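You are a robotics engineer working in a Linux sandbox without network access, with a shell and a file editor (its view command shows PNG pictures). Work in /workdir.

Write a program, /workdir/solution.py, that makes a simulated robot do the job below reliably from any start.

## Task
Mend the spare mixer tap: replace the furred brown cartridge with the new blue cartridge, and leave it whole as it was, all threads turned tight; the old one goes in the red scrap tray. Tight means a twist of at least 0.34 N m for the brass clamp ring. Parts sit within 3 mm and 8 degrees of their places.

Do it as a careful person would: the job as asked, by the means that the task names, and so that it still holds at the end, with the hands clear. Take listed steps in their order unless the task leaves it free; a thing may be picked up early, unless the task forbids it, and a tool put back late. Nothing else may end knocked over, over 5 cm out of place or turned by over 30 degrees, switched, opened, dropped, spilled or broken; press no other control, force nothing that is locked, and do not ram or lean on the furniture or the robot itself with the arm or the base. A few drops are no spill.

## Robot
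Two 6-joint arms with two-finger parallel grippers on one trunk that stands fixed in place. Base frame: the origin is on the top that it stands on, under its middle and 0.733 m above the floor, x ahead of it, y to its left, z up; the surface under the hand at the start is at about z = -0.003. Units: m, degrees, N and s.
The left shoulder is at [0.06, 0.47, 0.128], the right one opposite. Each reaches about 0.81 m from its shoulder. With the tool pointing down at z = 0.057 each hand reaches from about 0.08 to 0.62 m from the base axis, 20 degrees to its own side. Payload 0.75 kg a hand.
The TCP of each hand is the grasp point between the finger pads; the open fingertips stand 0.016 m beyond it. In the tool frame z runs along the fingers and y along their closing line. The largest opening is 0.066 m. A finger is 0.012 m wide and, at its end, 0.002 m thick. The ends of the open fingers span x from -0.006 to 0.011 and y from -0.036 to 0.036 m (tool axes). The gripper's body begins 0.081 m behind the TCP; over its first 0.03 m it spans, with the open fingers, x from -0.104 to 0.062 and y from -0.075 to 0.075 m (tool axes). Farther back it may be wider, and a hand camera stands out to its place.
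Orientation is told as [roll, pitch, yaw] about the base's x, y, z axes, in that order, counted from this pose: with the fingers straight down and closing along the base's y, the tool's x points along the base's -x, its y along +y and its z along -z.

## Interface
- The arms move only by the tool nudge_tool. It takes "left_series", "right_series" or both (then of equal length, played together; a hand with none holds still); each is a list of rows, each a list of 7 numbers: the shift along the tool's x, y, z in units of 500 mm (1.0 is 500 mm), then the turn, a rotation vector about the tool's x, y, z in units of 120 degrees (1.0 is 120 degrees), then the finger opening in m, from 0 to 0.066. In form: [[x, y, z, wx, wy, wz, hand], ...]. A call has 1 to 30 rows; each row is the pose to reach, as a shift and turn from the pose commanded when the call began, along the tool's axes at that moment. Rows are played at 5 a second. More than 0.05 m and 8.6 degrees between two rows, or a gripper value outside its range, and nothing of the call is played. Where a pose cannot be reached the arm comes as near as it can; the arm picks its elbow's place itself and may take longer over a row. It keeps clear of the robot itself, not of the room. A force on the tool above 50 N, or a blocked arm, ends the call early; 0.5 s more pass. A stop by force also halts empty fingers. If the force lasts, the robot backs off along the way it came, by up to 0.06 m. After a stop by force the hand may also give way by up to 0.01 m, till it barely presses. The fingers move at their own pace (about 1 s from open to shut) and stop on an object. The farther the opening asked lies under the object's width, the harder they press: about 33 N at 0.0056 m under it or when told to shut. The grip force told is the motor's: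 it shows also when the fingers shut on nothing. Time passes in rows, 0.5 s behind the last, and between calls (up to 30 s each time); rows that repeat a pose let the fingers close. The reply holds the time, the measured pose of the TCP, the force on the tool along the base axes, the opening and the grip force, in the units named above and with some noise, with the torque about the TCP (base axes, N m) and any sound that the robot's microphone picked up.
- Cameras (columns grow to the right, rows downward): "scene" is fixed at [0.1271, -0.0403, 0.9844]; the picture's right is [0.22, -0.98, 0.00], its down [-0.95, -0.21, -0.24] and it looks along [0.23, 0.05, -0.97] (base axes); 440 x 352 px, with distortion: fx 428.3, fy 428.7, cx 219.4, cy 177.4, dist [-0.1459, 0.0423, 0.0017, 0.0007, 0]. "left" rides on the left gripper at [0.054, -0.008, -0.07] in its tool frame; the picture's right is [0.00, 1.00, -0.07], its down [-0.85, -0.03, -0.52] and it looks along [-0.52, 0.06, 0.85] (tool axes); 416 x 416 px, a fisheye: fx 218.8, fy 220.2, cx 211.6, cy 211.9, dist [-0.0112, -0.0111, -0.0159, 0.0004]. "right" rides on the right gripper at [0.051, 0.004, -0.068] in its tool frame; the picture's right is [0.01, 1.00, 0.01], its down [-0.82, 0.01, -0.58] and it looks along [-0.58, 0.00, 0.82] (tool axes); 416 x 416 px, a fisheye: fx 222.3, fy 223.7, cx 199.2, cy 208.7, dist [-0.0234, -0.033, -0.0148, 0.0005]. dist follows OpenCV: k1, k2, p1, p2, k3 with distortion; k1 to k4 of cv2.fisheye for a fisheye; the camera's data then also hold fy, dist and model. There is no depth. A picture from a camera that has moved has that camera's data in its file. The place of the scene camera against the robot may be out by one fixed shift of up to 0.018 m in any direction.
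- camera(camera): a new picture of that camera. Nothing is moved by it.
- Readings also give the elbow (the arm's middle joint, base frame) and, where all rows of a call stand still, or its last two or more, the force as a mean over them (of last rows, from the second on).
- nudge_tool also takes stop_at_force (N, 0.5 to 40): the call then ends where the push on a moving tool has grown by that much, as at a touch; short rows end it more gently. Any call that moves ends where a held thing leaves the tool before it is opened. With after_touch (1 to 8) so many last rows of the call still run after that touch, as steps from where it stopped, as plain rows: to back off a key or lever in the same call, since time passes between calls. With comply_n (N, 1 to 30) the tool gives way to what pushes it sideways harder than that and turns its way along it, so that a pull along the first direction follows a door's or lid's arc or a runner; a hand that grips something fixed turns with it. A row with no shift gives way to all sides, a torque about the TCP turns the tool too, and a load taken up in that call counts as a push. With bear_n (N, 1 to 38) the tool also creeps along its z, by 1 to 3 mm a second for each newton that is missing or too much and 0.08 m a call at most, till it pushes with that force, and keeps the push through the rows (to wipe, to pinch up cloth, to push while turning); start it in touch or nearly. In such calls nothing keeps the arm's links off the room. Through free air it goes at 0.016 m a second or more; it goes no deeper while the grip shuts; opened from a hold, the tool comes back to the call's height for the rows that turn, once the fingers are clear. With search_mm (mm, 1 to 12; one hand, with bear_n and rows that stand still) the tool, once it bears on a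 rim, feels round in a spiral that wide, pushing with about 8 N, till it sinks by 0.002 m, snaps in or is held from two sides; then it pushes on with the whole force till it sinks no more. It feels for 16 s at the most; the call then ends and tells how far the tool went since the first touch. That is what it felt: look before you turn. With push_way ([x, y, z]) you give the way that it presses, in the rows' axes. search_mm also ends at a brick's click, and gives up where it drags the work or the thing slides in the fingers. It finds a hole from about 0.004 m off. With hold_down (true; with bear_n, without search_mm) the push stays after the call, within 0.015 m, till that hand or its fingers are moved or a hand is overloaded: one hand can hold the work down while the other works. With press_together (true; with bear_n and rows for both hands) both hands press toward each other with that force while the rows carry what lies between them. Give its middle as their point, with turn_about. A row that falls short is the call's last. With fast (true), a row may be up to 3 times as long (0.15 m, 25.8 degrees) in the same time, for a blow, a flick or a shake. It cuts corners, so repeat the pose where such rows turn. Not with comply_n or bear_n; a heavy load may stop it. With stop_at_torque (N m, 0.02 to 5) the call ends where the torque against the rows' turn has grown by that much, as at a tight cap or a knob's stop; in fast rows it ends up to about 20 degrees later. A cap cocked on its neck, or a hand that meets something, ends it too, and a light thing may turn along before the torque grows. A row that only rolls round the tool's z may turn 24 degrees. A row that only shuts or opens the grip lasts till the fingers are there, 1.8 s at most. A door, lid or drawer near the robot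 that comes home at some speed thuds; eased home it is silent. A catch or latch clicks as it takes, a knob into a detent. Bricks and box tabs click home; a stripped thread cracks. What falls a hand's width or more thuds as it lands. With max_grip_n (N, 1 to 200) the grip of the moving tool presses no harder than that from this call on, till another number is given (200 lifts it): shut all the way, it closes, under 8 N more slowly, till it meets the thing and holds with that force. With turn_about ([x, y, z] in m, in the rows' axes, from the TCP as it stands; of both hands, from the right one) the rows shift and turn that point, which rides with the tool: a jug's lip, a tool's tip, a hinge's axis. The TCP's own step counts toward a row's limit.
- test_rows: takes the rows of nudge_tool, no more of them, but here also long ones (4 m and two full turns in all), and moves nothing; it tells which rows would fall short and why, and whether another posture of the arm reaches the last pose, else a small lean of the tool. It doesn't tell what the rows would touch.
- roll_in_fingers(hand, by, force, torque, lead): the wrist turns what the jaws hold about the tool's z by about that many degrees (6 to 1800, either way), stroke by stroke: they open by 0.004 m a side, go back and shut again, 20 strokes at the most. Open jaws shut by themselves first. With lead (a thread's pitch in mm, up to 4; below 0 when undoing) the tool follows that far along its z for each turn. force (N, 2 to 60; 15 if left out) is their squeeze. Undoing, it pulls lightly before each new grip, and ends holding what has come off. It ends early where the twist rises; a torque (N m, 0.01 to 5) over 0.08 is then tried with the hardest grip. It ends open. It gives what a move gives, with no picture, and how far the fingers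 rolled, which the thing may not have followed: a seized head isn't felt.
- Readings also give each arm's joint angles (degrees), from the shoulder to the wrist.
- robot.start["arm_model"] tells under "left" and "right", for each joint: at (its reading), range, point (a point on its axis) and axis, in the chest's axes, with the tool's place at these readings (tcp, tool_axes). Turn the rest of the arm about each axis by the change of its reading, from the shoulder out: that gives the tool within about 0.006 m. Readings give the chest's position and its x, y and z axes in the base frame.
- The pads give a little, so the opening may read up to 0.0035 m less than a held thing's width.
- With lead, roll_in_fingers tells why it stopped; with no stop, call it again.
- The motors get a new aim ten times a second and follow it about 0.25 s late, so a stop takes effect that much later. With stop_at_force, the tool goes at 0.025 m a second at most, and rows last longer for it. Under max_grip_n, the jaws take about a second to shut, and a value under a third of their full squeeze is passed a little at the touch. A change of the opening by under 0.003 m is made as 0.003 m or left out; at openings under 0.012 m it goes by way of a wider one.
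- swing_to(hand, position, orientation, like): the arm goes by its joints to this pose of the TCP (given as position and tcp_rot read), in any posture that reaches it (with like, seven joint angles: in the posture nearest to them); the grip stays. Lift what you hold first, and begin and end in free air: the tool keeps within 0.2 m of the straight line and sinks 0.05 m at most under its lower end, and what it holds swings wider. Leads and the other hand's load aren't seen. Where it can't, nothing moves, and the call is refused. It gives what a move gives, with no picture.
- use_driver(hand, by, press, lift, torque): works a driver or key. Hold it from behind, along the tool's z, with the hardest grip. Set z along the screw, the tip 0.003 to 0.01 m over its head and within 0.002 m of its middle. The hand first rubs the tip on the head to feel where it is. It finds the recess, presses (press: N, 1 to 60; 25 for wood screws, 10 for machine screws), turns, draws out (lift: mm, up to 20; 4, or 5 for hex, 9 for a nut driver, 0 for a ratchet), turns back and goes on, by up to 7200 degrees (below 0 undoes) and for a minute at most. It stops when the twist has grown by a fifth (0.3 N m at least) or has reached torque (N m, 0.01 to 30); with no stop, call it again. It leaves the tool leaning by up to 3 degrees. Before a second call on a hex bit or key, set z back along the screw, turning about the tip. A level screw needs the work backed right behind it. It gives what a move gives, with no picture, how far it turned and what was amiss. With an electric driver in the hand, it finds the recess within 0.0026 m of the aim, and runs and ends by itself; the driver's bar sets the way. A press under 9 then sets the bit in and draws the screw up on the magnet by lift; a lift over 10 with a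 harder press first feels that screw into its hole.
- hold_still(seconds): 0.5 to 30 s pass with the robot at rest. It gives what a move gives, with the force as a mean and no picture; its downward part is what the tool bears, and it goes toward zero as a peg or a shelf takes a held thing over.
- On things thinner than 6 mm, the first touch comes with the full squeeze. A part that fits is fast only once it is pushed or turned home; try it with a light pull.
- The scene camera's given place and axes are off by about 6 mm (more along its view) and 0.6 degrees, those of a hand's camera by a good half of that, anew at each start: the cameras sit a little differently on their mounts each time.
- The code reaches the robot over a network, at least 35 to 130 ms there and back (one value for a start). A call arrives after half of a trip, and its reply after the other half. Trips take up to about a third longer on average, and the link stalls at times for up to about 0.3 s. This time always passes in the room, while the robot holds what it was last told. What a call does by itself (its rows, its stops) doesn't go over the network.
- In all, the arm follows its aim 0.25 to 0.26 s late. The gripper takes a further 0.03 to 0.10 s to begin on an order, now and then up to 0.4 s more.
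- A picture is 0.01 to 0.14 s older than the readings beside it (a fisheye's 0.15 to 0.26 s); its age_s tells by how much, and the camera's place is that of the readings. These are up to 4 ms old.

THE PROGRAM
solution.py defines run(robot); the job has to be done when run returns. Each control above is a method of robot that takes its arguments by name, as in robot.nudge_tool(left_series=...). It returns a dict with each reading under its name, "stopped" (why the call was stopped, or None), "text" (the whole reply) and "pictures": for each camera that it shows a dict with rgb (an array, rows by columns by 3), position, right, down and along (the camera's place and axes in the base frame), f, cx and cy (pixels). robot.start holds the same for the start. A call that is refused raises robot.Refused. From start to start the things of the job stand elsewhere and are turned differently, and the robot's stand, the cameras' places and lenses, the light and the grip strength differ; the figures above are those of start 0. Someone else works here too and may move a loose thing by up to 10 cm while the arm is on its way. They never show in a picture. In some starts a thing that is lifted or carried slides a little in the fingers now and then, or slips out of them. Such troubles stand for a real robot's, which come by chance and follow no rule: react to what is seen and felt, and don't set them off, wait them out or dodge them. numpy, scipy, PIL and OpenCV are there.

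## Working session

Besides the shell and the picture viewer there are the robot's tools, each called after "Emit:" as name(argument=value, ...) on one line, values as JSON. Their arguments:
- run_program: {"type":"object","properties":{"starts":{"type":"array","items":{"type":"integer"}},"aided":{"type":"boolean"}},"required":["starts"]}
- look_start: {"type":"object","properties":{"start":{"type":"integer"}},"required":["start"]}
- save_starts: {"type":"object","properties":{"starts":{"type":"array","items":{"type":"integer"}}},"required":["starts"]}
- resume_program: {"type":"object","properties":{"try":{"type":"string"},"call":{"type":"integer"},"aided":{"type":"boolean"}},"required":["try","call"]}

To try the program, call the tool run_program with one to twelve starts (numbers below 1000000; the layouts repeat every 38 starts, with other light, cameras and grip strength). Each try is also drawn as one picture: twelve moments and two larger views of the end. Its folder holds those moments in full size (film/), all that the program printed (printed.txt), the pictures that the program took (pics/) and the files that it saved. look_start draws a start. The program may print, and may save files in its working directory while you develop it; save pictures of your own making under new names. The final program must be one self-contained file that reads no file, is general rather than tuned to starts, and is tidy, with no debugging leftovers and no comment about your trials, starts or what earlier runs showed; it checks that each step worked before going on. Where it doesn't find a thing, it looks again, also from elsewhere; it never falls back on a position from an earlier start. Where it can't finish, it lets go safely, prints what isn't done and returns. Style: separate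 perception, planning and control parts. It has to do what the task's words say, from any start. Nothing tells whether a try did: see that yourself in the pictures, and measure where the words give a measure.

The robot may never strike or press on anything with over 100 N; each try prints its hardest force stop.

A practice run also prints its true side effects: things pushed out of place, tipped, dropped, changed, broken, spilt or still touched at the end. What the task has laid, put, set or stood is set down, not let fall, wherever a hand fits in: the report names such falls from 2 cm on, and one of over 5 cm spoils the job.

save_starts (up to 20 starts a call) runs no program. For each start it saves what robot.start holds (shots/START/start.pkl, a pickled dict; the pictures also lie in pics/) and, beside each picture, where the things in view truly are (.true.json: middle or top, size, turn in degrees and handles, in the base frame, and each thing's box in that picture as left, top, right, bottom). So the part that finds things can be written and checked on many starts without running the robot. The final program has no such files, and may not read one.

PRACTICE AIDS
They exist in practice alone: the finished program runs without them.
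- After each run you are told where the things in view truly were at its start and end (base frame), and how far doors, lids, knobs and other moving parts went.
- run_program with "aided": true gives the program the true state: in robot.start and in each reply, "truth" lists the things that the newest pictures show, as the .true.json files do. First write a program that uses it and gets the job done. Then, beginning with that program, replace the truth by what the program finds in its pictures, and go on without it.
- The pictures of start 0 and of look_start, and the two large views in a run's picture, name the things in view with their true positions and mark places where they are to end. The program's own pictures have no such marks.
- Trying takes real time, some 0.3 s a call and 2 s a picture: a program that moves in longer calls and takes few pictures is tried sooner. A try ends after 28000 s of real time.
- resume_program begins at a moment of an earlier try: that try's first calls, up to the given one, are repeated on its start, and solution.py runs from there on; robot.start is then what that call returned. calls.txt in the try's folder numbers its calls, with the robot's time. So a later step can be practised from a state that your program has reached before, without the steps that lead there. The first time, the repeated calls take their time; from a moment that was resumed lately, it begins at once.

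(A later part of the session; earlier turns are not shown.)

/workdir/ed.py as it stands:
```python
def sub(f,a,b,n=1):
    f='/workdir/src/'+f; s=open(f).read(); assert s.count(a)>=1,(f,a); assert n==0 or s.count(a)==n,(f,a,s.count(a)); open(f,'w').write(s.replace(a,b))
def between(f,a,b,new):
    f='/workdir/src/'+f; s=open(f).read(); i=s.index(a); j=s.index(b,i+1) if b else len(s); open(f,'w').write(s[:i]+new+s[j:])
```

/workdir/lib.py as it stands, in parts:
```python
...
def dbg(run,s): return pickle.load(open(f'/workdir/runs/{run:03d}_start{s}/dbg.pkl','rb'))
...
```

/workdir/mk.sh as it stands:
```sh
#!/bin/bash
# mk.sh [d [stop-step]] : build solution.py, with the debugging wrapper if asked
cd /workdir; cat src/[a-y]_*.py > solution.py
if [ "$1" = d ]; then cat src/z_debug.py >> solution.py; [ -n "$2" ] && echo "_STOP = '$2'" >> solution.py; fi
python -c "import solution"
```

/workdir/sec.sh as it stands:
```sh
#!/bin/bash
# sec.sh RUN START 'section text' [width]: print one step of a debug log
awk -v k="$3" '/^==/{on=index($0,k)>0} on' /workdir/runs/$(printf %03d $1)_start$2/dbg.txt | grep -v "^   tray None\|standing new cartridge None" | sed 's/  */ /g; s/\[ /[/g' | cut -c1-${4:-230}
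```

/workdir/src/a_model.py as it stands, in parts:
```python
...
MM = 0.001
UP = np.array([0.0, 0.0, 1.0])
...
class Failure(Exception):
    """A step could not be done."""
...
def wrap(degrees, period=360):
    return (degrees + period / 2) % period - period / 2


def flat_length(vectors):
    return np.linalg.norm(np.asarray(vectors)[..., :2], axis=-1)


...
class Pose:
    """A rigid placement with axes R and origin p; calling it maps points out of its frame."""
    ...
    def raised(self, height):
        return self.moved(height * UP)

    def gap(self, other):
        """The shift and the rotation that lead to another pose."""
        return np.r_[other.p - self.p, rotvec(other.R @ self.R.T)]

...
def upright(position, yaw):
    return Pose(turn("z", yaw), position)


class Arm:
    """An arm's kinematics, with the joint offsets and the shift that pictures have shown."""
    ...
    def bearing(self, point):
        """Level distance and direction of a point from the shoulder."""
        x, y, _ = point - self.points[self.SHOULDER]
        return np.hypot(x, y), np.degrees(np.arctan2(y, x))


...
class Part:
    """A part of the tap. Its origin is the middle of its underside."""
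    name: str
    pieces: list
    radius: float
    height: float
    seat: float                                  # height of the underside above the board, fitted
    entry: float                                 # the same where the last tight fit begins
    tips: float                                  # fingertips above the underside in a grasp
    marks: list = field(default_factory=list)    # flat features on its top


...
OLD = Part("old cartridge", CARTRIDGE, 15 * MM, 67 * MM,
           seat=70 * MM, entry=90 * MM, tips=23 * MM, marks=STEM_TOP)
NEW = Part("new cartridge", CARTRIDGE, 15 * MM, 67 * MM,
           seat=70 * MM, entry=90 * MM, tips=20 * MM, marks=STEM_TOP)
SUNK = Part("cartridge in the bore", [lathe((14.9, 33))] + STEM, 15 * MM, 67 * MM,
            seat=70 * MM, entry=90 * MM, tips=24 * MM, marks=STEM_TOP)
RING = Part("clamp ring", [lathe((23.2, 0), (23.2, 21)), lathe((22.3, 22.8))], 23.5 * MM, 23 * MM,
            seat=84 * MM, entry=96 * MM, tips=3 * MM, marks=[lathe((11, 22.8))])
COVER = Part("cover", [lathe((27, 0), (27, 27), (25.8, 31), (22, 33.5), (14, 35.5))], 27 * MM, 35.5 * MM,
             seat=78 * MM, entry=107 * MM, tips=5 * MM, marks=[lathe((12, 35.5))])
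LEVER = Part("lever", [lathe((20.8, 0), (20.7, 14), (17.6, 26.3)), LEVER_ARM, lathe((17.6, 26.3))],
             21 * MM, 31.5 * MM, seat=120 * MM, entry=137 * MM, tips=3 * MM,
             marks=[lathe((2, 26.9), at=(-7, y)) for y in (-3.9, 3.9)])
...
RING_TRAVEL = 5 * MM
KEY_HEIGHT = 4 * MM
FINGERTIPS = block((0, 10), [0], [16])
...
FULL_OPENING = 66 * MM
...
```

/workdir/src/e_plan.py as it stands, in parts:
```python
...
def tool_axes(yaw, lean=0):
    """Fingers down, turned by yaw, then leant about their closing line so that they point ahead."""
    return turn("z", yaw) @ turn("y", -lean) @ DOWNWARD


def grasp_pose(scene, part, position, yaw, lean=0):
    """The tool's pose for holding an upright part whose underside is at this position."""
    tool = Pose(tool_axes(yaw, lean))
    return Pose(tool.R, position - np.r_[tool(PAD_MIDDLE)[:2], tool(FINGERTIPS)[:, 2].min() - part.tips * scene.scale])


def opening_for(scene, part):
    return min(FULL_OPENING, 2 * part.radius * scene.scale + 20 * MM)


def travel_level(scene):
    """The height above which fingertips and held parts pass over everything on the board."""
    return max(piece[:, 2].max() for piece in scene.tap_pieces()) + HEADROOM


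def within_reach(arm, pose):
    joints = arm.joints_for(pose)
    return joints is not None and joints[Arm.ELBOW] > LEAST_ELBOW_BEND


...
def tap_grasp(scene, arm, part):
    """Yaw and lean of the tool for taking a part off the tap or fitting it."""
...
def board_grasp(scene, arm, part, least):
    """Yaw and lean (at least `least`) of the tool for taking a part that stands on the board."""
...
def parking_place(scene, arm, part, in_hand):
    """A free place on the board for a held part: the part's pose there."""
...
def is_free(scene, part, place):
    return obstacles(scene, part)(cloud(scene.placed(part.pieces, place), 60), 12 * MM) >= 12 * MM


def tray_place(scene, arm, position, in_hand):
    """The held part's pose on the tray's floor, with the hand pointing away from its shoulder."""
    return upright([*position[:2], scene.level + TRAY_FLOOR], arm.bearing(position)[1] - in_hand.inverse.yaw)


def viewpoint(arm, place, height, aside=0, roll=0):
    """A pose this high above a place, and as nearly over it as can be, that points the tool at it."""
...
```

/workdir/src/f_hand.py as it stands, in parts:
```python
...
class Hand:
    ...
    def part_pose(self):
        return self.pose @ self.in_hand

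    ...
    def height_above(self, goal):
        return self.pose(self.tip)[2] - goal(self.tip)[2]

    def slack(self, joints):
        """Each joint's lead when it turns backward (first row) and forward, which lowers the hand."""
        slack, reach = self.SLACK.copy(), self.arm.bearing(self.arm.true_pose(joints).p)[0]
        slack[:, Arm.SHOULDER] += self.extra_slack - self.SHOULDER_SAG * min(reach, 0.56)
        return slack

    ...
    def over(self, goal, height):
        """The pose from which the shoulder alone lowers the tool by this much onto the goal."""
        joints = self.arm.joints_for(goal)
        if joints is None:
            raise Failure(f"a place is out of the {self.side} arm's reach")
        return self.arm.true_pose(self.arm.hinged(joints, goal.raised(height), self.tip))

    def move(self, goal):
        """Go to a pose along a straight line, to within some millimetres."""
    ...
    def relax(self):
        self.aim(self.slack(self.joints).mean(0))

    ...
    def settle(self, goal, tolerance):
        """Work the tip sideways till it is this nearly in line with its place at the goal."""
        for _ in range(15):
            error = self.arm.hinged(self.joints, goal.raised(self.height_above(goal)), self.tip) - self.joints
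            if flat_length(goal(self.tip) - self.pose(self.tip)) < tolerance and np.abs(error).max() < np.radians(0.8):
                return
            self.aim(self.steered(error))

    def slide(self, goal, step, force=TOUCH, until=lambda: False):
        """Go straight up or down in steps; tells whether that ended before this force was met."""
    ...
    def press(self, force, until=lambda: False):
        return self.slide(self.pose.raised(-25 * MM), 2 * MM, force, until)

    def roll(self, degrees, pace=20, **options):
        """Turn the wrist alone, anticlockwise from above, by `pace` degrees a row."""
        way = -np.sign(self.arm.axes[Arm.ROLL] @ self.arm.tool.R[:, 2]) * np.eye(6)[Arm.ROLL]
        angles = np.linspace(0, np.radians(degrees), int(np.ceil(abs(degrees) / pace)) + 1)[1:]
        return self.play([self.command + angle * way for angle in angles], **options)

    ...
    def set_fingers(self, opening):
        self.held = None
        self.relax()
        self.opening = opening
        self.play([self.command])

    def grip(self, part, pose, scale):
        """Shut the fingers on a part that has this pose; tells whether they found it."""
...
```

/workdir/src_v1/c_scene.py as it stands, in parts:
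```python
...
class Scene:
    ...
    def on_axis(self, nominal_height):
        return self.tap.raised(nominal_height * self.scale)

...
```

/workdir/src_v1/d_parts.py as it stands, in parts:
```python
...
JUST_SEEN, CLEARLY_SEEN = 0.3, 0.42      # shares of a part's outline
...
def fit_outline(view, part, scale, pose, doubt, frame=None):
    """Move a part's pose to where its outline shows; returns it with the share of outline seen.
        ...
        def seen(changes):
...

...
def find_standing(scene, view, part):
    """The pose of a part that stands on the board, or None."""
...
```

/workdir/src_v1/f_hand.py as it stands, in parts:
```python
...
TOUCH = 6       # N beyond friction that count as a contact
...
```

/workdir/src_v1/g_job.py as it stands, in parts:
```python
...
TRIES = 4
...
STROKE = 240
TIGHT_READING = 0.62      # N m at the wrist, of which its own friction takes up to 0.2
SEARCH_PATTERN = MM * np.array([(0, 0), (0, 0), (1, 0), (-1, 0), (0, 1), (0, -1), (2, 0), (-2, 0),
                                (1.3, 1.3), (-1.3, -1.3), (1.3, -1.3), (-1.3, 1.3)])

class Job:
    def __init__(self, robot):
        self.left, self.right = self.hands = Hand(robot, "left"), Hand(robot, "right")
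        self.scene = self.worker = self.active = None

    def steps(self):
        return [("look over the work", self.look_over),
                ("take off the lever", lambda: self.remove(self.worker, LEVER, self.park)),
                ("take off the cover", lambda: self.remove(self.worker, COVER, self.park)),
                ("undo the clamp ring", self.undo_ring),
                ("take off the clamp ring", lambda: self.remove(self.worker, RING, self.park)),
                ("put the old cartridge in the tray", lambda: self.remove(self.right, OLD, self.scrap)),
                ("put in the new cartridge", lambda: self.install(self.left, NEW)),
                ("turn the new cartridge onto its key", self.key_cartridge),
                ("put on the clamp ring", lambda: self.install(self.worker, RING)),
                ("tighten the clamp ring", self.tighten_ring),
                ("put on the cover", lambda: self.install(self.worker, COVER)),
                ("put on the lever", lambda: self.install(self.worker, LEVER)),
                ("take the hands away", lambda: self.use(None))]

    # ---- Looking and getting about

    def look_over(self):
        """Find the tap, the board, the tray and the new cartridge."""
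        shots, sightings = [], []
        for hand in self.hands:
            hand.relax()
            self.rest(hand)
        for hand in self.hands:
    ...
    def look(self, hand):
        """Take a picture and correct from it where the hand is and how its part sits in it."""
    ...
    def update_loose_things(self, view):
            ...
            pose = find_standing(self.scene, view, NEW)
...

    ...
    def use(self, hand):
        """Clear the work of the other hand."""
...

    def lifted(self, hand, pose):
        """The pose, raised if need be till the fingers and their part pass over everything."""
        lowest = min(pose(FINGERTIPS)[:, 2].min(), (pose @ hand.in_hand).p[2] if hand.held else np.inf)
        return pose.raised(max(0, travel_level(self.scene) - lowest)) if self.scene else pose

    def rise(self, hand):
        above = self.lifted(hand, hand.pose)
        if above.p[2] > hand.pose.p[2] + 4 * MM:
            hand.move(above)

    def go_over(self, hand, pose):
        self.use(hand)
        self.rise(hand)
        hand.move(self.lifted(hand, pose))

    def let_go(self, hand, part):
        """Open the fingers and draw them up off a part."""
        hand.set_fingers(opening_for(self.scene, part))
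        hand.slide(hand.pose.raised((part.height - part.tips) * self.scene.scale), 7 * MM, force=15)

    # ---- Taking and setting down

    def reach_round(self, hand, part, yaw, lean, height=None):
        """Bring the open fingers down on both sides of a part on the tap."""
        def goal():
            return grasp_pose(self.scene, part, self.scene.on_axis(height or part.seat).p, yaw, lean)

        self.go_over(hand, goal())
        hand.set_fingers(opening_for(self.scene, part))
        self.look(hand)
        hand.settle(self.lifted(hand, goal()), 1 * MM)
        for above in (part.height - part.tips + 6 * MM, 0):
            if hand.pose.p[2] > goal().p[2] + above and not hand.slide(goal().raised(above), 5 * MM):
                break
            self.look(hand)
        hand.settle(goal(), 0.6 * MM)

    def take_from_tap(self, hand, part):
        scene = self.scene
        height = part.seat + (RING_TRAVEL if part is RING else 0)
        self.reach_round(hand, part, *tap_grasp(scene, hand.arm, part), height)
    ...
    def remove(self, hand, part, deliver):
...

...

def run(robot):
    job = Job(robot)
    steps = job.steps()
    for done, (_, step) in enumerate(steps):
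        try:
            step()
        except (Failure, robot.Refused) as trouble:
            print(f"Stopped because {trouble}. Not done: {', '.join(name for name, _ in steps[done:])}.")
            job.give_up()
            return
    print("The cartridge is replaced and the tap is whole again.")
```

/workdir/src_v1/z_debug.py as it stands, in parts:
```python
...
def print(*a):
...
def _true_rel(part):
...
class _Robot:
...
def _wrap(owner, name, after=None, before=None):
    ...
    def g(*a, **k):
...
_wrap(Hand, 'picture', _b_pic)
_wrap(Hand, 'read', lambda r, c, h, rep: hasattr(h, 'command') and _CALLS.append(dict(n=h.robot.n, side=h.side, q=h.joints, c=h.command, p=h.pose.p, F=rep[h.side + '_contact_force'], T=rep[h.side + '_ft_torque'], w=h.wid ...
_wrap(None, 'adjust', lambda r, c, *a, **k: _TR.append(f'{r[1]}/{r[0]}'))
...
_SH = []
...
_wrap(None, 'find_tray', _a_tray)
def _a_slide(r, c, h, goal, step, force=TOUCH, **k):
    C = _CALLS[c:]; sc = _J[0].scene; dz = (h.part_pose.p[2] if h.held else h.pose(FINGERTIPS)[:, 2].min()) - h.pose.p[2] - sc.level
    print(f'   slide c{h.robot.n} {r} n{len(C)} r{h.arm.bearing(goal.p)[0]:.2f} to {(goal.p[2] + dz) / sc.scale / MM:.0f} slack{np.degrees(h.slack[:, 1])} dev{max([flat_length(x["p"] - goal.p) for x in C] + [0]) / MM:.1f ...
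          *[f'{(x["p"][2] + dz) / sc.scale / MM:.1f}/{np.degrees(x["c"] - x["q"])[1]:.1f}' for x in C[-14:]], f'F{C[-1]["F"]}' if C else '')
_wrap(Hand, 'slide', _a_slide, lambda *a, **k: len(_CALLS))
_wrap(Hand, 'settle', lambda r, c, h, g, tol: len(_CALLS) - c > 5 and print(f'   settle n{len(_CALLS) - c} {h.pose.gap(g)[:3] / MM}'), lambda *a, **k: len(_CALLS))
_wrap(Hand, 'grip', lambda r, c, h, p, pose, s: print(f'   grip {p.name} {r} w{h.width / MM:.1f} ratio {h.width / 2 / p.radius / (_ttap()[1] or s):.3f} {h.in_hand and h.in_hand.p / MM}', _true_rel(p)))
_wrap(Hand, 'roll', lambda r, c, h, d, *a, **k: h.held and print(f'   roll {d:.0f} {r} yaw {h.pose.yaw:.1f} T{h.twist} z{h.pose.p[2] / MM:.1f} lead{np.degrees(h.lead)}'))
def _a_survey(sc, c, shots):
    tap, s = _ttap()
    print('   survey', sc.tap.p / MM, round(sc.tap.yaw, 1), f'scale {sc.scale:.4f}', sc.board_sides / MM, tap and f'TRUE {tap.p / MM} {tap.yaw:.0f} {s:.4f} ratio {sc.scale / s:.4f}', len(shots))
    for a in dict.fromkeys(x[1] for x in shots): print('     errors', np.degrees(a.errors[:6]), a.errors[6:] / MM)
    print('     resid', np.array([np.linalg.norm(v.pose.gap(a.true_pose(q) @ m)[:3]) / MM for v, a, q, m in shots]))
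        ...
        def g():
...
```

```bash
cd /workdir && python - <<'E'
from lib import *
d=dbg(26,0); a=Arm(d['start'],'left'); print(np.degrees(a.limits))
from ed import *
between('g_job.py','    def lifted(self','def run(robot)','''    def lifted(self, hand, pose):
        """The pose above this one at which the fingers and their part pass over everything."""
        height = max(0, travel_level(self.scene) - pose(hand.tip)[2]) if self.scene else 0
        if height > 0.25 * hand.arm.bearing(pose.p)[0] and within_reach(hand.arm, pose.raised(height)):
            return pose.raised(height)
        return hand.over(pose, height)

    def rise(self, hand):
        above = self.lifted(hand, hand.pose)
        if hand.height_above(above) < -4 * MM:
            hand.move(above)

    def go_over(self, hand, pose):
        self.use(hand)
        self.rise(hand)
        hand.move(self.lifted(hand, pose))

    def line_up(self, hand, goal):
        """Hover over a goal on the tap; the goal is a function, as each picture may shift it."""
        for _ in range(3):
            aimed = goal()
            self.go_over(hand, aimed)
            self.look(hand)
            if np.linalg.norm(goal().p - aimed.p) < 4 * MM:
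                break
        hand.settle(goal(), 1 * MM)

    def let_go(self, hand, part):
        """Open the fingers and draw them up off a part."""
        hand.set_fingers(opening_for(self.scene, part))
        hand.slide(hand.pose.raised((part.height - part.tips) * self.scene.scale), 7 * MM, force=15)

    def inspect(self, hand, part):
        """How far above its seat a part on the tap is seen, and its yaw against the tap."""
        seat = self.scene.on_axis(part.seat)
        doubt = (0.5, 0.5, 3, 0.7, 0.7, 5 * (part is LEVER))
        pose, share = fit_outline(self.look(hand), part, self.scene.scale, seat.raised(1.5 * MM), doubt)
        return (pose.p[2] - seat.p[2], wrap(pose.yaw - seat.yaw)) if share > JUST_SEEN else None

    # ---- Taking and setting down

    def reach_round(self, hand, part, height, yaw, lean=0):
        """Bring the open fingers down on both sides of a part on the tap; tells whether they got there."""
        def goal():
            return grasp_pose(self.scene, part, self.scene.on_axis(height).p, yaw, lean)

        hand.set_fingers(FULL_OPENING)
        self.line_up(hand, goal)
        for above in (part.height - part.tips + 6 * MM, 0):
            if not hand.slide(goal().raised(above * self.scene.scale), 5 * MM, force=8):
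                return False
            self.look(hand)
            hand.settle(goal(), 0.6 * MM)
        return True

    def pull_off(self, hand, force):
        """Draw the held part up off the tap; tells whether it came."""
        start = hand.pose
        if not hand.slide(start.raised(hand.held.entry - hand.held.seat), 2.5 * MM, force):
            return False
        self.scene.fitted.remove(hand.held)
        hand.slide(self.lifted(hand, start), 5 * MM, force=15)
        self.look(hand)
        return True

    def take_from_tap(self, hand, part):
        scene = self.scene
        if not (self.reach_round(hand, part, part.seat, *tap_grasp(scene, hand.arm, part))
                and hand.grip(part, scene.on_axis(part.seat), scene.scale) and self.pull_off(hand, 28)):
            self.let_go(hand, part)

    def seek(self, hand, part):
        """Find a part on the board, looking first where it was last seen."""
        scene = self.scene
        places = [scene.loose[part].p] if part in scene.loose else []
        places += list(scene.board([[x, hand.outward * y, 0] for x, y in ((0, 0.18), (-0.1, 0.14), (-0.05, 0))]))
        for place in places:
            self.go_over(hand, viewpoint(hand.arm, place, travel_level(scene) - scene.level + 16 * MM))
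            view = self.look(hand)
            self.update_loose_things(view)
            pose = find_standing(scene, view, part)
            if pose:
                scene.loose[part] = pose
                return
        raise Failure(f"the {part.name} was not found")

    def take_from_board(self, hand, part):
        scene = self.scene
        hand.set_fingers(FULL_OPENING)
        self.seek(hand, part)
        yaw, lean = board_grasp(scene, hand.arm, part, tap_grasp(scene, hand.arm, part)[1])

        def goal():
            return grasp_pose(scene, part, scene.loose[part].p, yaw, lean)

        self.go_over(hand, goal())
        hand.set_fingers(opening_for(scene, part))
        hand.move(hand.over(goal(), (part.height - part.tips) * scene.scale + 15 * MM))
        for _ in range(2):
            pose = find_standing(scene, self.look(hand), part)
            if pose is None or flat_length(pose.p - scene.loose[part].p) > 15 * MM:
                return
            scene.loose[part] = pose
            hand.settle(goal(), 1 * MM)
            if hand.height_above(goal()) > 1.5 * MM and not hand.slide(goal(), 5 * MM, force=8):
                return
        if hand.grip(part, scene.loose[part], scene.scale):
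            del scene.loose[part]
        else:
            self.let_go(hand, part)

    def set_down(self, hand, place):
        """Lower the held part till it stands at a place, and let go; returns its pose."""
        part = hand.held
        hand.move(hand.over(place @ hand.in_hand.inverse, 30 * MM))
        self.look(hand)
        goal = place @ hand.in_hand.inverse
        hand.settle(goal, 3 * MM)
        hand.slide(goal.raised(-15 * MM), 3 * MM)
        pose = hand.part_pose
        if abs(pose.p[2] - place.p[2]) > 6 * MM:
            self.rise(hand)
            return None
        self.let_go(hand, part)
        return upright([*pose.p[:2], place.p[2]], pose.yaw)

    def park(self, hand):
        scene, part = self.scene, hand.held
        for _ in range(2):
            place = parking_place(scene, hand.arm, part, hand.in_hand)
            self.go_over(hand, place @ hand.in_hand.inverse)
            self.update_loose_things(self.look(hand))
            if is_free(scene, part, place):
                pose = self.set_down(hand, place)
                if pose:
                    scene.loose[part] = pose
                    return True
        return False

    def scrap(self, hand):
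        scene = self.scene
        for _ in range(3):
            before = scene.tray.p if scene.tray else scene.board([0.02, -0.2, 0])
            self.go_over(hand, tray_place(scene, hand.arm, before, hand.in_hand) @ hand.in_hand.inverse)
            self.update_loose_things(self.look(hand))
            if scene.tray and flat_length(scene.tray.p - before) < 10 * MM:
                return bool(self.set_down(hand, tray_place(scene, hand.arm, scene.tray.p, hand.in_hand)))
        return False

    def carry(self, hand, part, deliver):
        """Take a part from wherever it is and deliver it, starting again after a mishap."""
        for _ in range(TRIES):
            try:
                if hand.held is None:
                    (self.take_from_tap if part in self.scene.fitted else self.take_from_board)(hand, part)
                if hand.held and deliver(hand):
                    return
            except Dropped as mishap:
                print(f"Note: {mishap}.")
                hand.set_fingers(FULL_OPENING)
        raise Failure(f"the {part.name} could not be brought to its place")

    # ---- Work on the tap

    def fit(self, hand):
        """Lower the held part onto the tap, feeling for the way in, and press it home."""
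        scene, part = self.scene, hand.held
        tool_yaw = tap_grasp(scene, hand.arm, part)[0]

        def goal(height=part.seat, offset=(0, 0, 0)):
            tool = hand.in_hand.inverse
            yaw = scene.tap.yaw + offset[2] if part is LEVER else tool_yaw - tool.yaw
            return upright(scene.tap([offset[0] * MM, offset[1] * MM, height * scene.scale]), yaw) @ tool

        self.line_up(hand, goal)
        hand.sound = None
        for offset in SEARCH_PATTERN:
            hand.slide(goal(part.entry + 8 * MM), 4 * MM, force=8)
            self.look(hand)
            hand.settle(goal(part.entry, offset), 0.4 * MM)
            hand.slide(goal(part.seat - 5 * MM, offset), 2 * MM)
            if hand.height_above(goal(part.inside)) < 0:
                break
        else:
            return False
        if part in (COVER, LEVER):
            hand.press(34, until=lambda: hand.sound == "snap")
        scene.fitted.append(part)
        self.let_go(hand, part)
        self.inspect(hand, SUNK if part is NEW else part)
        return True

    def face_tap(self, hand, part, height):
        """Bring the open fingers round a part with the wrist on the tap's axis."""
        if not any(self.reach_round(hand, part, height, hand.arm.bearing(self.scene.tap.p)[1]) for _ in range(TRIES)):
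            raise Failure(f"the fingers do not get round the {part.name}")

    def regrip(self, hand, part, height, angle):
        """Turn the open fingers to this angle from their middle and shut them on a part on the tap."""
        scene = self.scene
        middle = hand.arm.bearing(scene.tap.p)[1]
        hand.set_fingers(FULL_OPENING)
        hand.roll(angle - wrap(hand.pose.yaw - middle))
        self.look(hand)
        goal = Pose(tool_axes(middle + angle), scene.on_axis(height + part.tips).p + FINGERTIPS[0, 2] * UP)
        if abs(hand.height_above(goal)) > 1.5 * MM:
            hand.slide(goal, 2 * MM)
        hand.settle(goal, 0.5 * MM)
        if not hand.grip(part, scene.on_axis(height), scene.scale):
            raise Failure(f"the fingers did not find the {part.name}")

    def crack_ring(self, hand):
        """Loosen the held ring, bearing down so that the tap stays put."""
        for force in (12, 25, 40):
            before = self.scene.tap.yaw
            hand.press(force)
            hand.roll(24, pace=4)
            hand.relax()
            self.look(hand)
            if self.scene.tap.yaw - before < 6:
                return
            hand.roll(before - self.scene.tap.yaw, pace=4)
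        raise Failure("the clamp ring does not come loose")

    def undo_ring(self):
        hand = self.worker
        self.face_tap(hand, RING, RING.seat + RISE_PER_STROKE)
        for stroke in range(1, 13):
            risen = min(stroke * RISE_PER_STROKE, RING_TRAVEL)
            self.regrip(hand, RING, RING.seat + risen, -STROKE / 2)
            if stroke == 1:
                self.crack_ring(hand)
            hand.roll(STROKE)
            if risen == RING_TRAVEL and self.pull_off(hand, 7):
                return
        raise Failure("the clamp ring does not come off its thread")

    def tighten_ring(self):
        hand = self.worker
        self.face_tap(hand, RING, RING.seat + RING_TRAVEL)
        for stroke in range(12):
            self.regrip(hand, RING, RING.seat + max(RING_TRAVEL - stroke * RISE_PER_STROKE, MM), STROKE / 2)
            hand.press(2)
            if not hand.roll(-STROKE, pace=12 if stroke < 3 else 4, stop_at_torque=0.2) and self.nip_up(hand):
                self.let_go(hand, RING)
                self.inspect(hand, RING)
                return
        raise Failure("the clamp ring does not get tight")

    def nip_up(self, hand):
        """Turn the held ring on by small steps, bearing down; tells whether it became tight."""
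        hand.press(12)
        for _ in range(14):
            hand.roll(-2.5)
            if hand.twist > TIGHT_READING:
                return True
        return False

    def key_cartridge(self):
        hand = self.worker
        self.face_tap(hand, SUNK, SUNK.seat + KEY_HEIGHT)
        self.regrip(hand, SUNK, SUNK.seat + KEY_HEIGHT, 100)
        start = hand.pose.p[2]
        hand.press(4)
        for _ in range(52):
            if hand.pose.p[2] < start - 0.6 * KEY_HEIGHT or hand.twist > 0.3:
                break
            hand.roll(-4)
        else:
            raise Failure("the new cartridge does not find its key")
        hand.press(10)
        self.let_go(hand, SUNK)
        self.inspect(hand, SUNK)

    def give_up(self):
        """Put down whatever is held and take the hands away."""
        hand = self.active
        if hand.held:
            self.park(hand)
        self.use(None)


''')
between('g_job.py','    def steps(self)','    # ---- Looking','''    def steps(self):
        return [("look over the work", self.look_over),
                ("take off the lever", lambda: self.carry(self.worker, LEVER, self.park)),
                ("take off the cover", lambda: self.carry(self.worker, COVER, self.park)),
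                ("undo the clamp ring", self.undo_ring),
                ("lay the clamp ring aside", lambda: self.carry(self.worker, RING, self.park)),
                ("put the old cartridge in the tray", lambda: self.carry(self.right, OLD, self.scrap)),
                ("put in the new cartridge", lambda: self.carry(self.left, NEW, self.fit)),
                ("turn the new cartridge onto its key", self.key_cartridge),
                ("put on the clamp ring", lambda: self.carry(self.worker, RING, self.fit)),
                ("tighten the clamp ring", self.tighten_ring),
                ("put on the cover", lambda: self.carry(self.worker, COVER, self.fit)),
                ("put on the lever", lambda: self.carry(self.worker, LEVER, self.fit)),
                ("take the hands away", lambda: self.use(None))]

''')
between('g_job.py','SEARCH_PATTERN =','class Job','''RISE_PER_STROKE = 1 * MM
# Offsets at which a part is offered to the tap: x and y in mm, and the lever's yaw.
SEARCH_PATTERN = [(0, 0, 0), (0, 0, -3), (0, 0, 3), (1, 0, 0), (-1, 0, 0), (0, 1, 0), (0, -1, 0), (2, 0, -5),
                  (-2, 0, 5), (1.3, 1.3, 2), (-1.3, -1.3, -2), (1.3, -1.3, -2), (-1.3, 1.3, 2)]


''')
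sub('a_model.py','''    tips: float  ''','''    inside: float                                # the same below which it has surely gone in
    tips: float  ''')
sub('a_model.py','seat=70 * MM, entry=90 * MM,','seat=70 * MM, entry=90 * MM, inside=77 * MM,',3)
sub('a_model.py','entry=96 * MM,','entry=102 * MM, inside=92 * MM,')
sub('a_model.py','entry=107 * MM,','entry=107 * MM, inside=84 * MM,')
sub('a_model.py','entry=137 * MM,','entry=137 * MM, inside=126 * MM,')
sub('z_debug.py',"slack{np.degrees(h.slack[:, 1])} dev{max([flat_length(x[\"p\"] - goal.p) for x in C] + [0]) / MM:.1f}:'","xs{np.degrees(h.extra_slack)} dev{max([flat_length(x[\"tip\"] - goal(h.tip)) for x in C] + [0]) / MM:.1f} el{np.degrees(C[-1][\"q\"][2] - _CALLS[c - 1][\"q\"][2]) if C else 0:.1f}:'")
sub('z_debug.py',"dz = (h.part_pose.p[2] if h.held else h.pose(FINGERTIPS)[:, 2].min()) - h.pose.p[2] - sc.level","dz = - sc.level")
sub('z_debug.py',"(goal.p[2] + dz)","(goal(h.tip)[2] + dz)")
sub('z_debug.py',"(x[\"p\"][2] + dz)","(x[\"tip\"][2] + dz)")
sub('z_debug.py',"for x in C[-14:]]","for x in C[-(5 if r else 10):]]")
sub('z_debug.py',"p=h.pose.p, F=","p=h.pose.p, tip=h.pose(h.tip), F=")
sub('z_debug.py',"{h.pose.gap(g)[:3] / MM}')","{(g(h.tip) - h.pose(h.tip))[:2] / MM}')")
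sub('z_debug.py',"def _a_survey","_wrap(Job, 'inspect', lambda r, c, j, h, p, *a: print('   inspect', p.name, r and f'dz{r[0] / MM:.1f} y{r[1]:.1f}', *_SH, _true_rel(p)), lambda *a: _SH.clear())\ndef _a_survey")
E
./mk.sh d
```

```text
[[-175. -104.    2. -175. -105. -175.]
 [ 175.   70.  178.  175.  126.  175.]]
```

Emit:
run_program(starts=[0,24,30,22], aided=true)

```text
start 0: the program ran to its end; ended at 308 s after 273 calls; force stops 0; side effects: tap ring is still touched; picture: runs/027_start0/film.png
truly, at the start (base frame, m): new blue cartridge middle [0.331, 0.169, 0.041], turned -8.0 degrees; chrome cover middle [0.375, 0.047, 0.105], turned -85.0 degrees; tap lever middle [0.343, 0.045, 0.146], turned -85.0 degrees; red scrap tray top [0.425, -0.164, 0.011], turned 101.0 degrees; spare mixer tap middle [0.344, 0.045, 0.053], turned -85.0 degrees; red scrap tray middle [0.425, -0.164, 0.019], turned 101.0 degrees; mixer work board middle [0.345, 0.045, 0.002], turned -85.0 degrees; mixer tap leaflet middle [0.62, 0.137, 0.12], turned -82.0 degrees
truly, at the end (base frame, m): new blue cartridge middle [0.331, 0.169, 0.041], turned -8.0 degrees; brass clamp ring middle [0.375, 0.047, 0.104], turned -86.0 degrees; chrome cover middle [0.419, 0.199, 0.025], turned -90.0 degrees; tap lever middle [0.225, 0.18, 0.023], turned -90.0 degrees; furred brown cartridge middle [0.375, 0.047, 0.112], turned -85.0 degrees; red scrap tray top [0.425, -0.164, 0.011], turned 101.0 degrees; spare mixer tap middle [0.345, 0.044, 0.053], turned -85.0 degrees; mixer work board middle [0.345, 0.045, 0.002], turned -85.0 degrees; red scrap tray middle [0.425, -0.164, 0.018], turned 101.0 degrees; mixer tap leaflet middle [0.62, 0.137, 0.12],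 turned -82.0 degrees
orce)
    ~~~~~~~~~~^^^^^^^
  File "solution.py", line 1088, in press
    return self.slide(self.pose.raised(-25 * MM), 2 * MM, force, until)
           ~~~~~~~~~~^^^^^^^^^^^^^^^^^^^^^^^^^^^^^^^^^^^^^^^^^^^^^^^^^^
  File "solution.py", line 1556, in g
    if after: after(r, c, *a, **k)
              ~~~~~^^^^^^^^^^^^^^^
TypeError: _a_slide() takes from 5 to 6 positional arguments but 7 were given

END calls 273 pics 27 t 307.6

start 24: the program ran to its end; ended at 286 s after 250 calls; force stops 0; side effects: tap ring is still touched; picture: runs/027_start24/film.png
truly, at the start (base frame, m): new blue cartridge middle [0.367, 0.198, 0.039], turned -64.0 degrees; chrome cover middle [0.395, 0.018, 0.106], turned -88.0 degrees; tap lever middle [0.361, 0.017, 0.149], turned -88.0 degrees; red scrap tray top [0.445, -0.213, 0.006], turned 77.0 degrees; spare mixer tap middle [0.362, 0.017, 0.051], turned -88.0 degrees; mixer work board middle [0.362, 0.017, -0.002], turned -88.0 degrees; red scrap tray middle [0.445, -0.213, 0.013], turned 77.0 degrees; mixer tap leaflet middle [0.645, 0.081, 0.116], turned -91.0 degrees
truly, at the end (base frame, m): new blue cartridge middle [0.367, 0.198, 0.039], turned -64.0 degrees; brass clamp ring middle [0.395, 0.018, 0.106], turned 122.0 degrees; chrome cover middle [0.456, 0.206, 0.022], turned -89.0 degrees; tap lever middle [0.261, 0.171, 0.019], turned -90.0 degrees; furred brown cartridge middle [0.395, 0.018, 0.114], turned -88.0 degrees; red scrap tray top [0.445, -0.213, 0.006], turned 77.0 degrees; spare mixer tap middle [0.362, 0.017, 0.051], turned -88.0 degrees; mixer work board middle [0.362, 0.017, -0.002], turned -88.0 degrees; mixer tap leaflet middle [0.645, 0.081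, 0.116], turned -91.0 degrees; red scrap tray middle [0.445, -0.213, 0.013], turned 77.0 degrees
orce)
    ~~~~~~~~~~^^^^^^^
  File "solution.py", line 1088, in press
    return self.slide(self.pose.raised(-25 * MM), 2 * MM, force, until)
           ~~~~~~~~~~^^^^^^^^^^^^^^^^^^^^^^^^^^^^^^^^^^^^^^^^^^^^^^^^^^
  File "solution.py", line 1556, in g
    if after: after(r, c, *a, **k)
              ~~~~~^^^^^^^^^^^^^^^
TypeError: _a_slide() takes from 5 to 6 positional arguments but 7 were given

END calls 250 pics 26 t 286.3

start 30: the program ran to its end; ended at 263 s after 238 calls; force stops 0; side effects: tap ring is still touched; picture: runs/027_start30/film.png
truly, at the start (base frame, m): new blue cartridge middle [0.433, 0.104, 0.037], turned 73.0 degrees; chrome cover middle [0.342, -0.128, 0.102], turned -103.0 degrees; tap lever middle [0.311, -0.12, 0.143], turned -103.0 degrees; red scrap tray top [0.331, -0.321, 0.007], turned 65.0 degrees; blue pyjama top middle [0.454, 0.452, 0.029], its own corners (two of the hem, then the upper outer ends) [[0.449, 0.373, -0.001], [0.45, 0.445, -0.001], [0.558, 0.488, -0.002], [0.371, 0.407, -0.002]], the middle of its top edge [0.488, 0.532, 0.002], 21% lying open; pyjama basket middle [0.463, 0.447, 0.036], turned -7.0 degrees; red scrap tray middle [0.331, -0.321, 0.014], turned 65.0 degrees; spare mixer tap middle [0.312, -0.121, 0.049], turned -103.0 degrees; mixer tap leaflet middle [0.608, -0.168, 0.131], turned -96.0 degrees; mixer work board middle [0.315, -0.093, -0.002], turned -97.0 degrees
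truly, at the end (base frame, m): new blue cartridge middle [0.433, 0.104, 0.037], turned 73.0 degrees; brass clamp ring middle [0.342, -0.128, 0.102], turned 93.0 degrees; chrome cover middle [0.217, -0.002, 0.021], turned -30.0 degrees; tap lever middle [0.207, -0.252, 0.019], turned -89.0 degrees; furred brown cartridge middle [0.342, -0.128, 0.11], turned -103.0 degrees; red scrap tray top [0.331, -0.321, 0.007], turned 65.0 degrees; spare mixer tap middle [0.312, -0.121, 0.049], turned -103.0 degrees; mixer work board middle [0.315, -0.093, -0.002], turned -97.0 degrees; red scrap tray middle [0.331, -0.321, 0.014], turned 65.0 degrees; mixer tap leaflet middle [0.608, -0.168, 0.131], turned -96.0 degrees; blue pyjama top middle [0.454, 0.452, 0.029], its own corners (two of the hem, then the upper outer ends) [[0.449, 0.373, -0.001], [0.45, 0.445, -0.001], [0.558, 0.488, -0.002], [0.371, 0.407, -0.002]], the middle of its top edge [0.488, 0.532, 0.002], 21% lying open; pyjama basket middle [0.463, 0.447, 0.036], turned -7.0 degrees
orce)
    ~~~~~~~~~~^^^^^^^
  File "solution.py", line 1088, in press
    return self.slide(self.pose.raised(-25 * MM), 2 * MM, force, until)
           ~~~~~~~~~~^^^^^^^^^^^^^^^^^^^^^^^^^^^^^^^^^^^^^^^^^^^^^^^^^^
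  File "solution.py", line 1556, in g
    if after: after(r, c, *a, **k)
              ~~~~~^^^^^^^^^^^^^^^
TypeError: _a_slide() takes from 5 to 6 positional arguments but 7 were given

END calls 238 pics 27 t 262.6

start 22: the program ran to its end; ended at 306 s after 262 calls; force stops 0; side effects: tap ring is still touched; picture: runs/027_start22/film.png
truly, at the start (base frame, m): new blue cartridge middle [0.462, 0.138, 0.043], turned -26.0 degrees; chrome cover middle [0.372, 0.137, 0.107], turned -82.0 degrees; tap lever middle [0.339, 0.132, 0.149], turned -82.0 degrees; red scrap tray top [0.342, -0.118, 0.012], turned 158.0 degrees; red scrap tray middle [0.342, -0.118, 0.019], turned 158.0 degrees; spare mixer tap middle [0.341, 0.133, 0.055], turned -82.0 degrees; mixer work board middle [0.333, 0.114, 0.003], turned -99.0 degrees; mixer tap leaflet middle [0.621, 0.094, 0.126], turned -104.0 degrees
truly, at the end (base frame, m): new blue cartridge middle [0.462, 0.138, 0.043], turned -26.0 degrees; brass clamp ring middle [0.372, 0.137, 0.108], turned 55.0 degrees; chrome cover middle [0.44, 0.296, 0.026], turned -90.0 degrees; tap lever middle [0.325, 0.279, 0.024], turned -91.0 degrees; furred brown cartridge middle [0.372, 0.137, 0.115], turned -82.0 degrees; red scrap tray top [0.342, -0.118, 0.012], turned 158.0 degrees; spare mixer tap middle [0.341, 0.133, 0.055], turned -82.0 degrees; mixer work board middle [0.333, 0.114, 0.003], turned -99.0 degrees; mixer tap leaflet middle [0.621, 0.094, 0.126], turned -104.0 degrees; red scrap tray middle [0.342, -0.118, 0.019], turned 158.0 degrees
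orce)
    ~~~~~~~~~~^^^^^^^
  File "solution.py", line 1088, in press
    return self.slide(self.pose.raised(-25 * MM), 2 * MM, force, until)
           ~~~~~~~~~~^^^^^^^^^^^^^^^^^^^^^^^^^^^^^^^^^^^^^^^^^^^^^^^^^^
  File "solution.py", line 1556, in g
    if after: after(r, c, *a, **k)
              ~~~~~^^^^^^^^^^^^^^^
TypeError: _a_slide() takes from 5 to 6 positional arguments but 7 were given

END calls 262 pics 27 t 306.2
```

```bash
cd /workdir && python - <<'E'
from ed import *
sub('z_debug.py',"def _a_slide(r, c, h, goal, step, force=TOUCH, **k):","def _a_slide(r, c, h, goal, *a, **k):")
E
./mk.sh d; ./sec.sh 27 24 'take off the' 220 | grep -v "tray\|standing new"
```

```text
== take off the lever (call 36, t 87.3, cpu 8)
 look#10 c43 l d[0.7 0.3 1.2][-0.2 -0.2 0. ] tap[-0.1 -0.6]0.0 [118 61]/[124 66] 
 slide c47 True n4 r0.56 to 158 xs[0. 0.] dev2.2 el0.5: 173.0/-0.5 169.4/-0.3 165.3/-0.3 158.1/-0.4 F[-15.4, 19.1, -9.1]
 look#11 c49 l d[0.1 -0.4 -0. ][-0. -0. 0.] tap[0. 0.]0.0 [112 51]/[121 54] 
 slide c58 True n9 r0.56 to 123 xs[0. 0.] dev1.3 el-0.3: 137.6/-0.3 130.1/-0.7 127.8/-0.5 125.9/-0.3 123.3/-0.2 F[3.8, -5.2, 7.6]
 look#12 c60 l d[0.1 0.6 -3.4][0.3 0.2 0. ] tap[0.1 0.1]-0.1 [102 35]/[108 35] 
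 grip lever True w44.4 ratio 0.978 [2.8 -0. 14.2] TRUE [0.2 0. 120.3] y0 t0
 !! call 70 t=127.1 pop 
 slide c71 True n9 r0.56 to 136 xs[0. 0.] dev0.9 el-0.3: 120.1/-3.4 120.1/-3.5 120.1/-3.7 128.9/-3.6 136.6/-3.1 F[0.5, -0.7, -7.4]
 slide c78 True n7 r0.56 to 163 xs[-0.2 0. ] dev1.7 el0.3: 143.4/-3.4 150.3/-3.1 157.4/-2.7 159.1/-3.1 163.4/-2.9 F[4.6, -4.9, -5.4]
 look#13 c80 l d[-0.4 -0.5 0.5][-0. -0. -0.] tap[0.2 -0.1]0.1 held 0.57 d[-0.3 0.1 2.2] [103 54]/[113 56] | [-0.4 0.6 161.9] y-0.7 t6.3 TRUE [-1.6 1. 161.9] y0 t5
 look#14 c83 l d[0.2 0.7 -2. ][0.1 0. 0.2] tap[-0.4 -0.5]0.1 held 0.56 d[0.3 -0. -0.5] [73 42]/[73 47] | [-87.4 147. 160.8] y-1.5 t0.3 TRUE [-86.3 146. 163.7] y-1 t2
 look#15 c86 l d[1.2 0.8 -0. ][-0. -0.2 0.1] tap[0. 0.]0.0 held 0.54 d[-0.6 0.4 -0.1] [19 32]/[22 33] | [-86.2 147.2 28.5] y-1.7 t2.7 TRUE [-85.4 145.4 30.5] y-2 t1
 slide c99 False n12 r0.38 to -14 xs[-0.2 -0.1] dev2.4 el0.1: 20.3/-0.3 18.5/-0.1 14.8/-0.3 12.5/-0.2 10.5/-0.1 7.1/-0.2 3.1/-0.4 0.8/-0.3 -0.1/0.1 -0.3/0.4 F[-6.7, 7.7, 13.6]
 slide c106 True n5 r0.38 to 29 xs[-0.2 -0.1] dev2.5 el0.0: 5.1/-2.1 11.6/-2.1 18.0/-2.1 25.2/-2.0 28.4/-2.0 F[4.0, -4.0, -7.2]
== take off the cover (call 106, t 160.8, cpu 10)
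 look#16 c112 l d[-1.9 -1.9 1.8][0. 0.3 -0.4] tap[0.3 0.3]-0.1 [118 63]/[126 64] 
 slide c126 True n11 r0.56 to 120 xs[-0.2 -0.2] dev1.7 el-0.3: 138.5/-0.5 132.6/-0.6 129.8/-0.5 126.8/-0.2 118.6/-0.4 F[-13.3, 16.0, -5.9]
 look#17 c128 l d[0.5 0. 0.1][0. 0. -0.] tap[-0.1 -0.1]-0.0 [104 34]/[108 34] 
 slide c137 True n7 r0.56 to 83 xs[-0.2 -0. ] dev1.5 el1.2: 105.6/-0.3 97.9/-0.6 95.8/-0.2 88.7/-0.4 83.0/-0.3 F[-11.8, 16.3, -3.3]
 look#18 c139 l d[0.5 -0.1 -0.6][0. 0. 0.] tap[-0.1 0.2]-0.1 [94 16]/[95 16] 
 grip cover True w57.1 ratio 0.978 [1.7 -0. 20.9] TRUE [0.3 -0.1 78.6] y0 t0
 !! call 145 t=195.8 pop 
 slide c154 True n13 r0.56 to 105 xs[-0.4 -0. ] dev1.7 el-0.7: 95.3/-2.7 96.4/-2.9 98.6/-3.2 101.1/-3.3 106.6/-3.2 F[4.1, -3.3, -5.5]
 slide c165 True n11 r0.56 to 163 xs[-0.1 -0. ] dev2.0 el-0.6: 142.3/-3.0 148.8/-2.7 152.6/-2.8 155.3/-3.0 162.6/-2.8 F[13.5, -17.3, 4.8]
 look#19 c167 l d[-0.7 -0.1 0.3][-0.1 0. -0.1] tap[0.2 -0.3]0.1 held 0.59 d[-0.4 0. -0.8] [107 52]/[112 53] | [-0.6 1. 163.6] y-0.6 t8.8 TRUE [-2.4 2.7 162.8] y-1 t9
 look#20 c170 l d[-0.5 0.2 -0.1][-0. 0. 0.1] tap[-0.2 0.1]0.2 held 0.62 d[0.2 0.2 0.1] [95 51]/[96 53] | [63.1 174.1 161.9] y-1.7 t0.5 TRUE [62.8 172.6 161.9] y-2 t0
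 look#21 c173 l d[1.2 0.8 0.2][0. -0.1 0.2] tap[0. 0.]0.0 held 0.49 d[0. -0.2 -0.2] [27 17]/[30 17] | [62.9 174.5 28.1] y-1.9 t1.8 TRUE [62.8 172.6 27.8] y-2 t2
 slide c185 False n12 r0.48 to -14 xs[-0.1 -0.1] dev1.2 el0.0: 22.2/-0.2 17.8/-0.4 16.4/-0.3 12.5/-0.4 10.3/-0.3 7.9/-0.3 4.4/-0.3 1.5/-0.3 0.4/-0.2 0.4/0.2 F[-4.6, 2.5, 11.0]
 slide c192 True n5 r0.48 to 34 xs[-0.1 -0.1] dev2.3 el-0.1: 7.6/-2.6 13.6/-2.7 20.6/-2.6 29.1/-2.4 33.8/-2.5 F[6.8, -4.5, -6.5]
```

Emit:
run_program(starts=[0,24,30,22], aided=true)

```text
start 0: the program ran to its end; ended at 1245 s after 1229 calls; force stops 0; side effects: none; picture: runs/028_start0/film.png
truly, at the start (base frame, m): new blue cartridge middle [0.331, 0.169, 0.041], turned -8.0 degrees; chrome cover middle [0.375, 0.047, 0.105], turned -85.0 degrees; tap lever middle [0.343, 0.045, 0.146], turned -85.0 degrees; red scrap tray top [0.425, -0.164, 0.011], turned 101.0 degrees; spare mixer tap middle [0.344, 0.045, 0.053], turned -85.0 degrees; red scrap tray middle [0.425, -0.164, 0.019], turned 101.0 degrees; mixer work board middle [0.345, 0.045, 0.002], turned -85.0 degrees; mixer tap leaflet middle [0.62, 0.137, 0.12], turned -82.0 degrees
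truly, at the end (base frame, m): chrome cover middle [0.376, 0.05, 0.105], turned -83.0 degrees; tap lever middle [0.344, 0.046, 0.146], turned -83.0 degrees; furred brown cartridge middle [0.428, -0.162, 0.045], turned -104.0 degrees; red scrap tray top [0.425, -0.164, 0.011], turned 101.0 degrees; blue pyjama top middle [0.366, 0.607, 0.033], its own corners (two of the hem, then the upper outer ends) [[0.378, 0.528, 0.003], [0.363, 0.6, 0.003], [0.46, 0.665, 0.002], [0.294, 0.545, 0.002]], the middle of its top edge [0.382, 0.693, 0.006], 21% lying open; pyjama basket middle [0.376, 0.605, 0.039], turned 5.0 degrees; red scrap tray middle [0.425, -0.164, 0.019], turned 101.0 degrees; spare mixer tap middle [0.345, 0.047, 0.053], turned -84.0 degrees; mixer work board middle [0.345, 0.044, 0.002], turned -85.0 degrees
Note: the lever slipped out of the fingers.
The cartridge is replaced and the tap is whole again.
END calls 1229 pics 95 t 1244.7

start 24: the program ran to its end; ended at 1114 s after 1109 calls; force stops 0; side effects: none; picture: runs/028_start24/film.png
truly, at the start (base frame, m): new blue cartridge middle [0.367, 0.198, 0.039], turned -64.0 degrees; chrome cover middle [0.395, 0.018, 0.106], turned -88.0 degrees; tap lever middle [0.361, 0.017, 0.149], turned -88.0 degrees; red scrap tray top [0.445, -0.213, 0.006], turned 77.0 degrees; spare mixer tap middle [0.362, 0.017, 0.051], turned -88.0 degrees; mixer work board middle [0.362, 0.017, -0.002], turned -88.0 degrees; red scrap tray middle [0.445, -0.213, 0.013], turned 77.0 degrees; mixer tap leaflet middle [0.645, 0.081, 0.116], turned -91.0 degrees
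truly, at the end (base frame, m): chrome cover middle [0.397, 0.018, 0.106], turned -87.0 degrees; tap lever middle [0.364, 0.016, 0.149], turned -88.0 degrees; furred brown cartridge middle [0.443, -0.214, 0.042], turned -85.0 degrees; red scrap tray top [0.445, -0.214, 0.006], turned 77.0 degrees; red scrap tray middle [0.445, -0.214, 0.013], turned 77.0 degrees; blue pyjama top middle [0.416, 0.577, 0.029], its own corners (two of the hem, then the upper outer ends) [[0.423, 0.498, -0.001], [0.412, 0.57, -0.002], [0.513, 0.629, -0.002], [0.341, 0.52, -0.002]], the middle of its top edge [0.436, 0.662, 0.002], 21% lying open; pyjama basket middle [0.425, 0.574, 0.035], turned 2.0 degrees; spare mixer tap middle [0.365, 0.016, 0.051], turned -88.0 degrees
The cartridge is replaced and the tap is whole again.
END calls 1109 pics 82 t 1113.7

start 30: the program ran to its end; ended at 370 s after 336 calls; force stops 0; side effects: none; picture: runs/028_start30/film.png
truly, at the start (base frame, m): new blue cartridge middle [0.433, 0.104, 0.037], turned 73.0 degrees; chrome cover middle [0.342, -0.128, 0.102], turned -103.0 degrees; tap lever middle [0.311, -0.12, 0.143], turned -103.0 degrees; red scrap tray top [0.331, -0.321, 0.007], turned 65.0 degrees; blue pyjama top middle [0.454, 0.452, 0.029], its own corners (two of the hem, then the upper outer ends) [[0.449, 0.373, -0.001], [0.45, 0.445, -0.001], [0.558, 0.488, -0.002], [0.371, 0.407, -0.002]], the middle of its top edge [0.488, 0.532, 0.002], 21% lying open; pyjama basket middle [0.463, 0.447, 0.036], turned -7.0 degrees; red scrap tray middle [0.331, -0.321, 0.014], turned 65.0 degrees; spare mixer tap middle [0.312, -0.121, 0.049], turned -103.0 degrees; mixer tap leaflet middle [0.608, -0.168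, 0.131], turned -96.0 degrees; mixer work board middle [0.315, -0.093, -0.002], turned -97.0 degrees
truly, at the end (base frame, m): new blue cartridge middle [0.433, 0.104, 0.037], turned 73.0 degrees; brass clamp ring middle [0.343, -0.129, 0.107], turned -120.0 degrees; chrome cover middle [0.201, -0.026, 0.021], turned -120.0 degrees; tap lever middle [0.206, -0.252, 0.019], turned -89.0 degrees; furred brown cartridge middle [0.343, -0.129, 0.11], turned -104.0 degrees; red scrap tray top [0.331, -0.321, 0.007], turned 65.0 degrees; spare mixer tap middle [0.312, -0.121, 0.049], turned -104.0 degrees; mixer work board middle [0.315, -0.093, -0.002], turned -97.0 degrees; blue pyjama top middle [0.454, 0.452, 0.029], its own corners (two of the hem, then the upper outer ends) [[0.449, 0.373, -0.001], [0.45, 0.445, -0.001], [0.558, 0.488, -0.002], [0.371, 0.407, -0.002]], the middle of its top edge [0.488, 0.532, 0.002], 21% lying open; pyjama basket middle [0.463, 0.447, 0.036], turned -7.0 degrees; red scrap tray middle [0.331, -0.321, 0.014], turned 65.0 degrees; mixer tap leaflet middle [0.608, -0.168, 0.131], turned -96.0 degrees
Stopped because the right arm was stopped. Not done: undo the clamp ring, lay the clamp ring aside, put the old cartridge in the tray, put in the new cartridge, turn the new cartridge onto its key, put on the clamp ring, tighten the clamp ring, put on the cover, put on the lever, take the hands away.
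1010, in play
    self.read(self.robot.nudge_tool(**{f"{self.side}_series": rows}, **options))
    ~~~~~~~~~^^^^^^^^^^^^^^^^^^^^^^^^^^^^^^^^^^^^^^^^^^^^^^^^^^^^^^^^^^^^^^^^^^^
  File "solution.py", line 1555, in g
    r = f(*a, **k)
  File "solution.py", line 984, in read
    raise Dropped(f"the {part.name} slipped out of the fingers")
<run_path>.Dropped: the clamp ring slipped out of the fingers

END calls 336 pics 32 t 370.1

start 22: the program ran to its end; ended at 1122 s after 1030 calls; force stops 0; side effects: none; picture: runs/028_start22/film.png
truly, at the start (base frame, m): new blue cartridge middle [0.462, 0.138, 0.043], turned -26.0 degrees; chrome cover middle [0.372, 0.137, 0.107], turned -82.0 degrees; tap lever middle [0.339, 0.132, 0.149], turned -82.0 degrees; red scrap tray top [0.342, -0.118, 0.012], turned 158.0 degrees; red scrap tray middle [0.342, -0.118, 0.019], turned 158.0 degrees; spare mixer tap middle [0.341, 0.133, 0.055], turned -82.0 degrees; mixer work board middle [0.333, 0.114, 0.003], turned -99.0 degrees; mixer tap leaflet middle [0.621, 0.094, 0.126], turned -104.0 degrees
truly, at the end (base frame, m): chrome cover middle [0.373, 0.135, 0.107], turned -83.0 degrees; tap lever middle [0.341, 0.131, 0.149], turned -82.0 degrees; furred brown cartridge middle [0.345, -0.113, 0.047], turned -91.0 degrees; red scrap tray top [0.342, -0.118, 0.012], turned 158.0 degrees; spare mixer tap middle [0.342, 0.131, 0.055], turned -82.0 degrees; red scrap tray middle [0.342, -0.118, 0.019], turned 158.0 degrees; mixer work board middle [0.334, 0.114, 0.003], turned -99.0 degrees; blue pyjama top middle [0.49, 0.655, 0.034], its own corners (two of the hem, then the upper outer ends) [[0.482, 0.576, 0.004], [0.486, 0.648,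 0.004], [0.595, 0.688, 0.003], [0.406, 0.612, 0.003]], the middle of its top edge [0.526, 0.734, 0.007], 21% lying open
The cartridge is replaced and the tap is whole again.
END calls 1030 pics 81 t 1121.7
```

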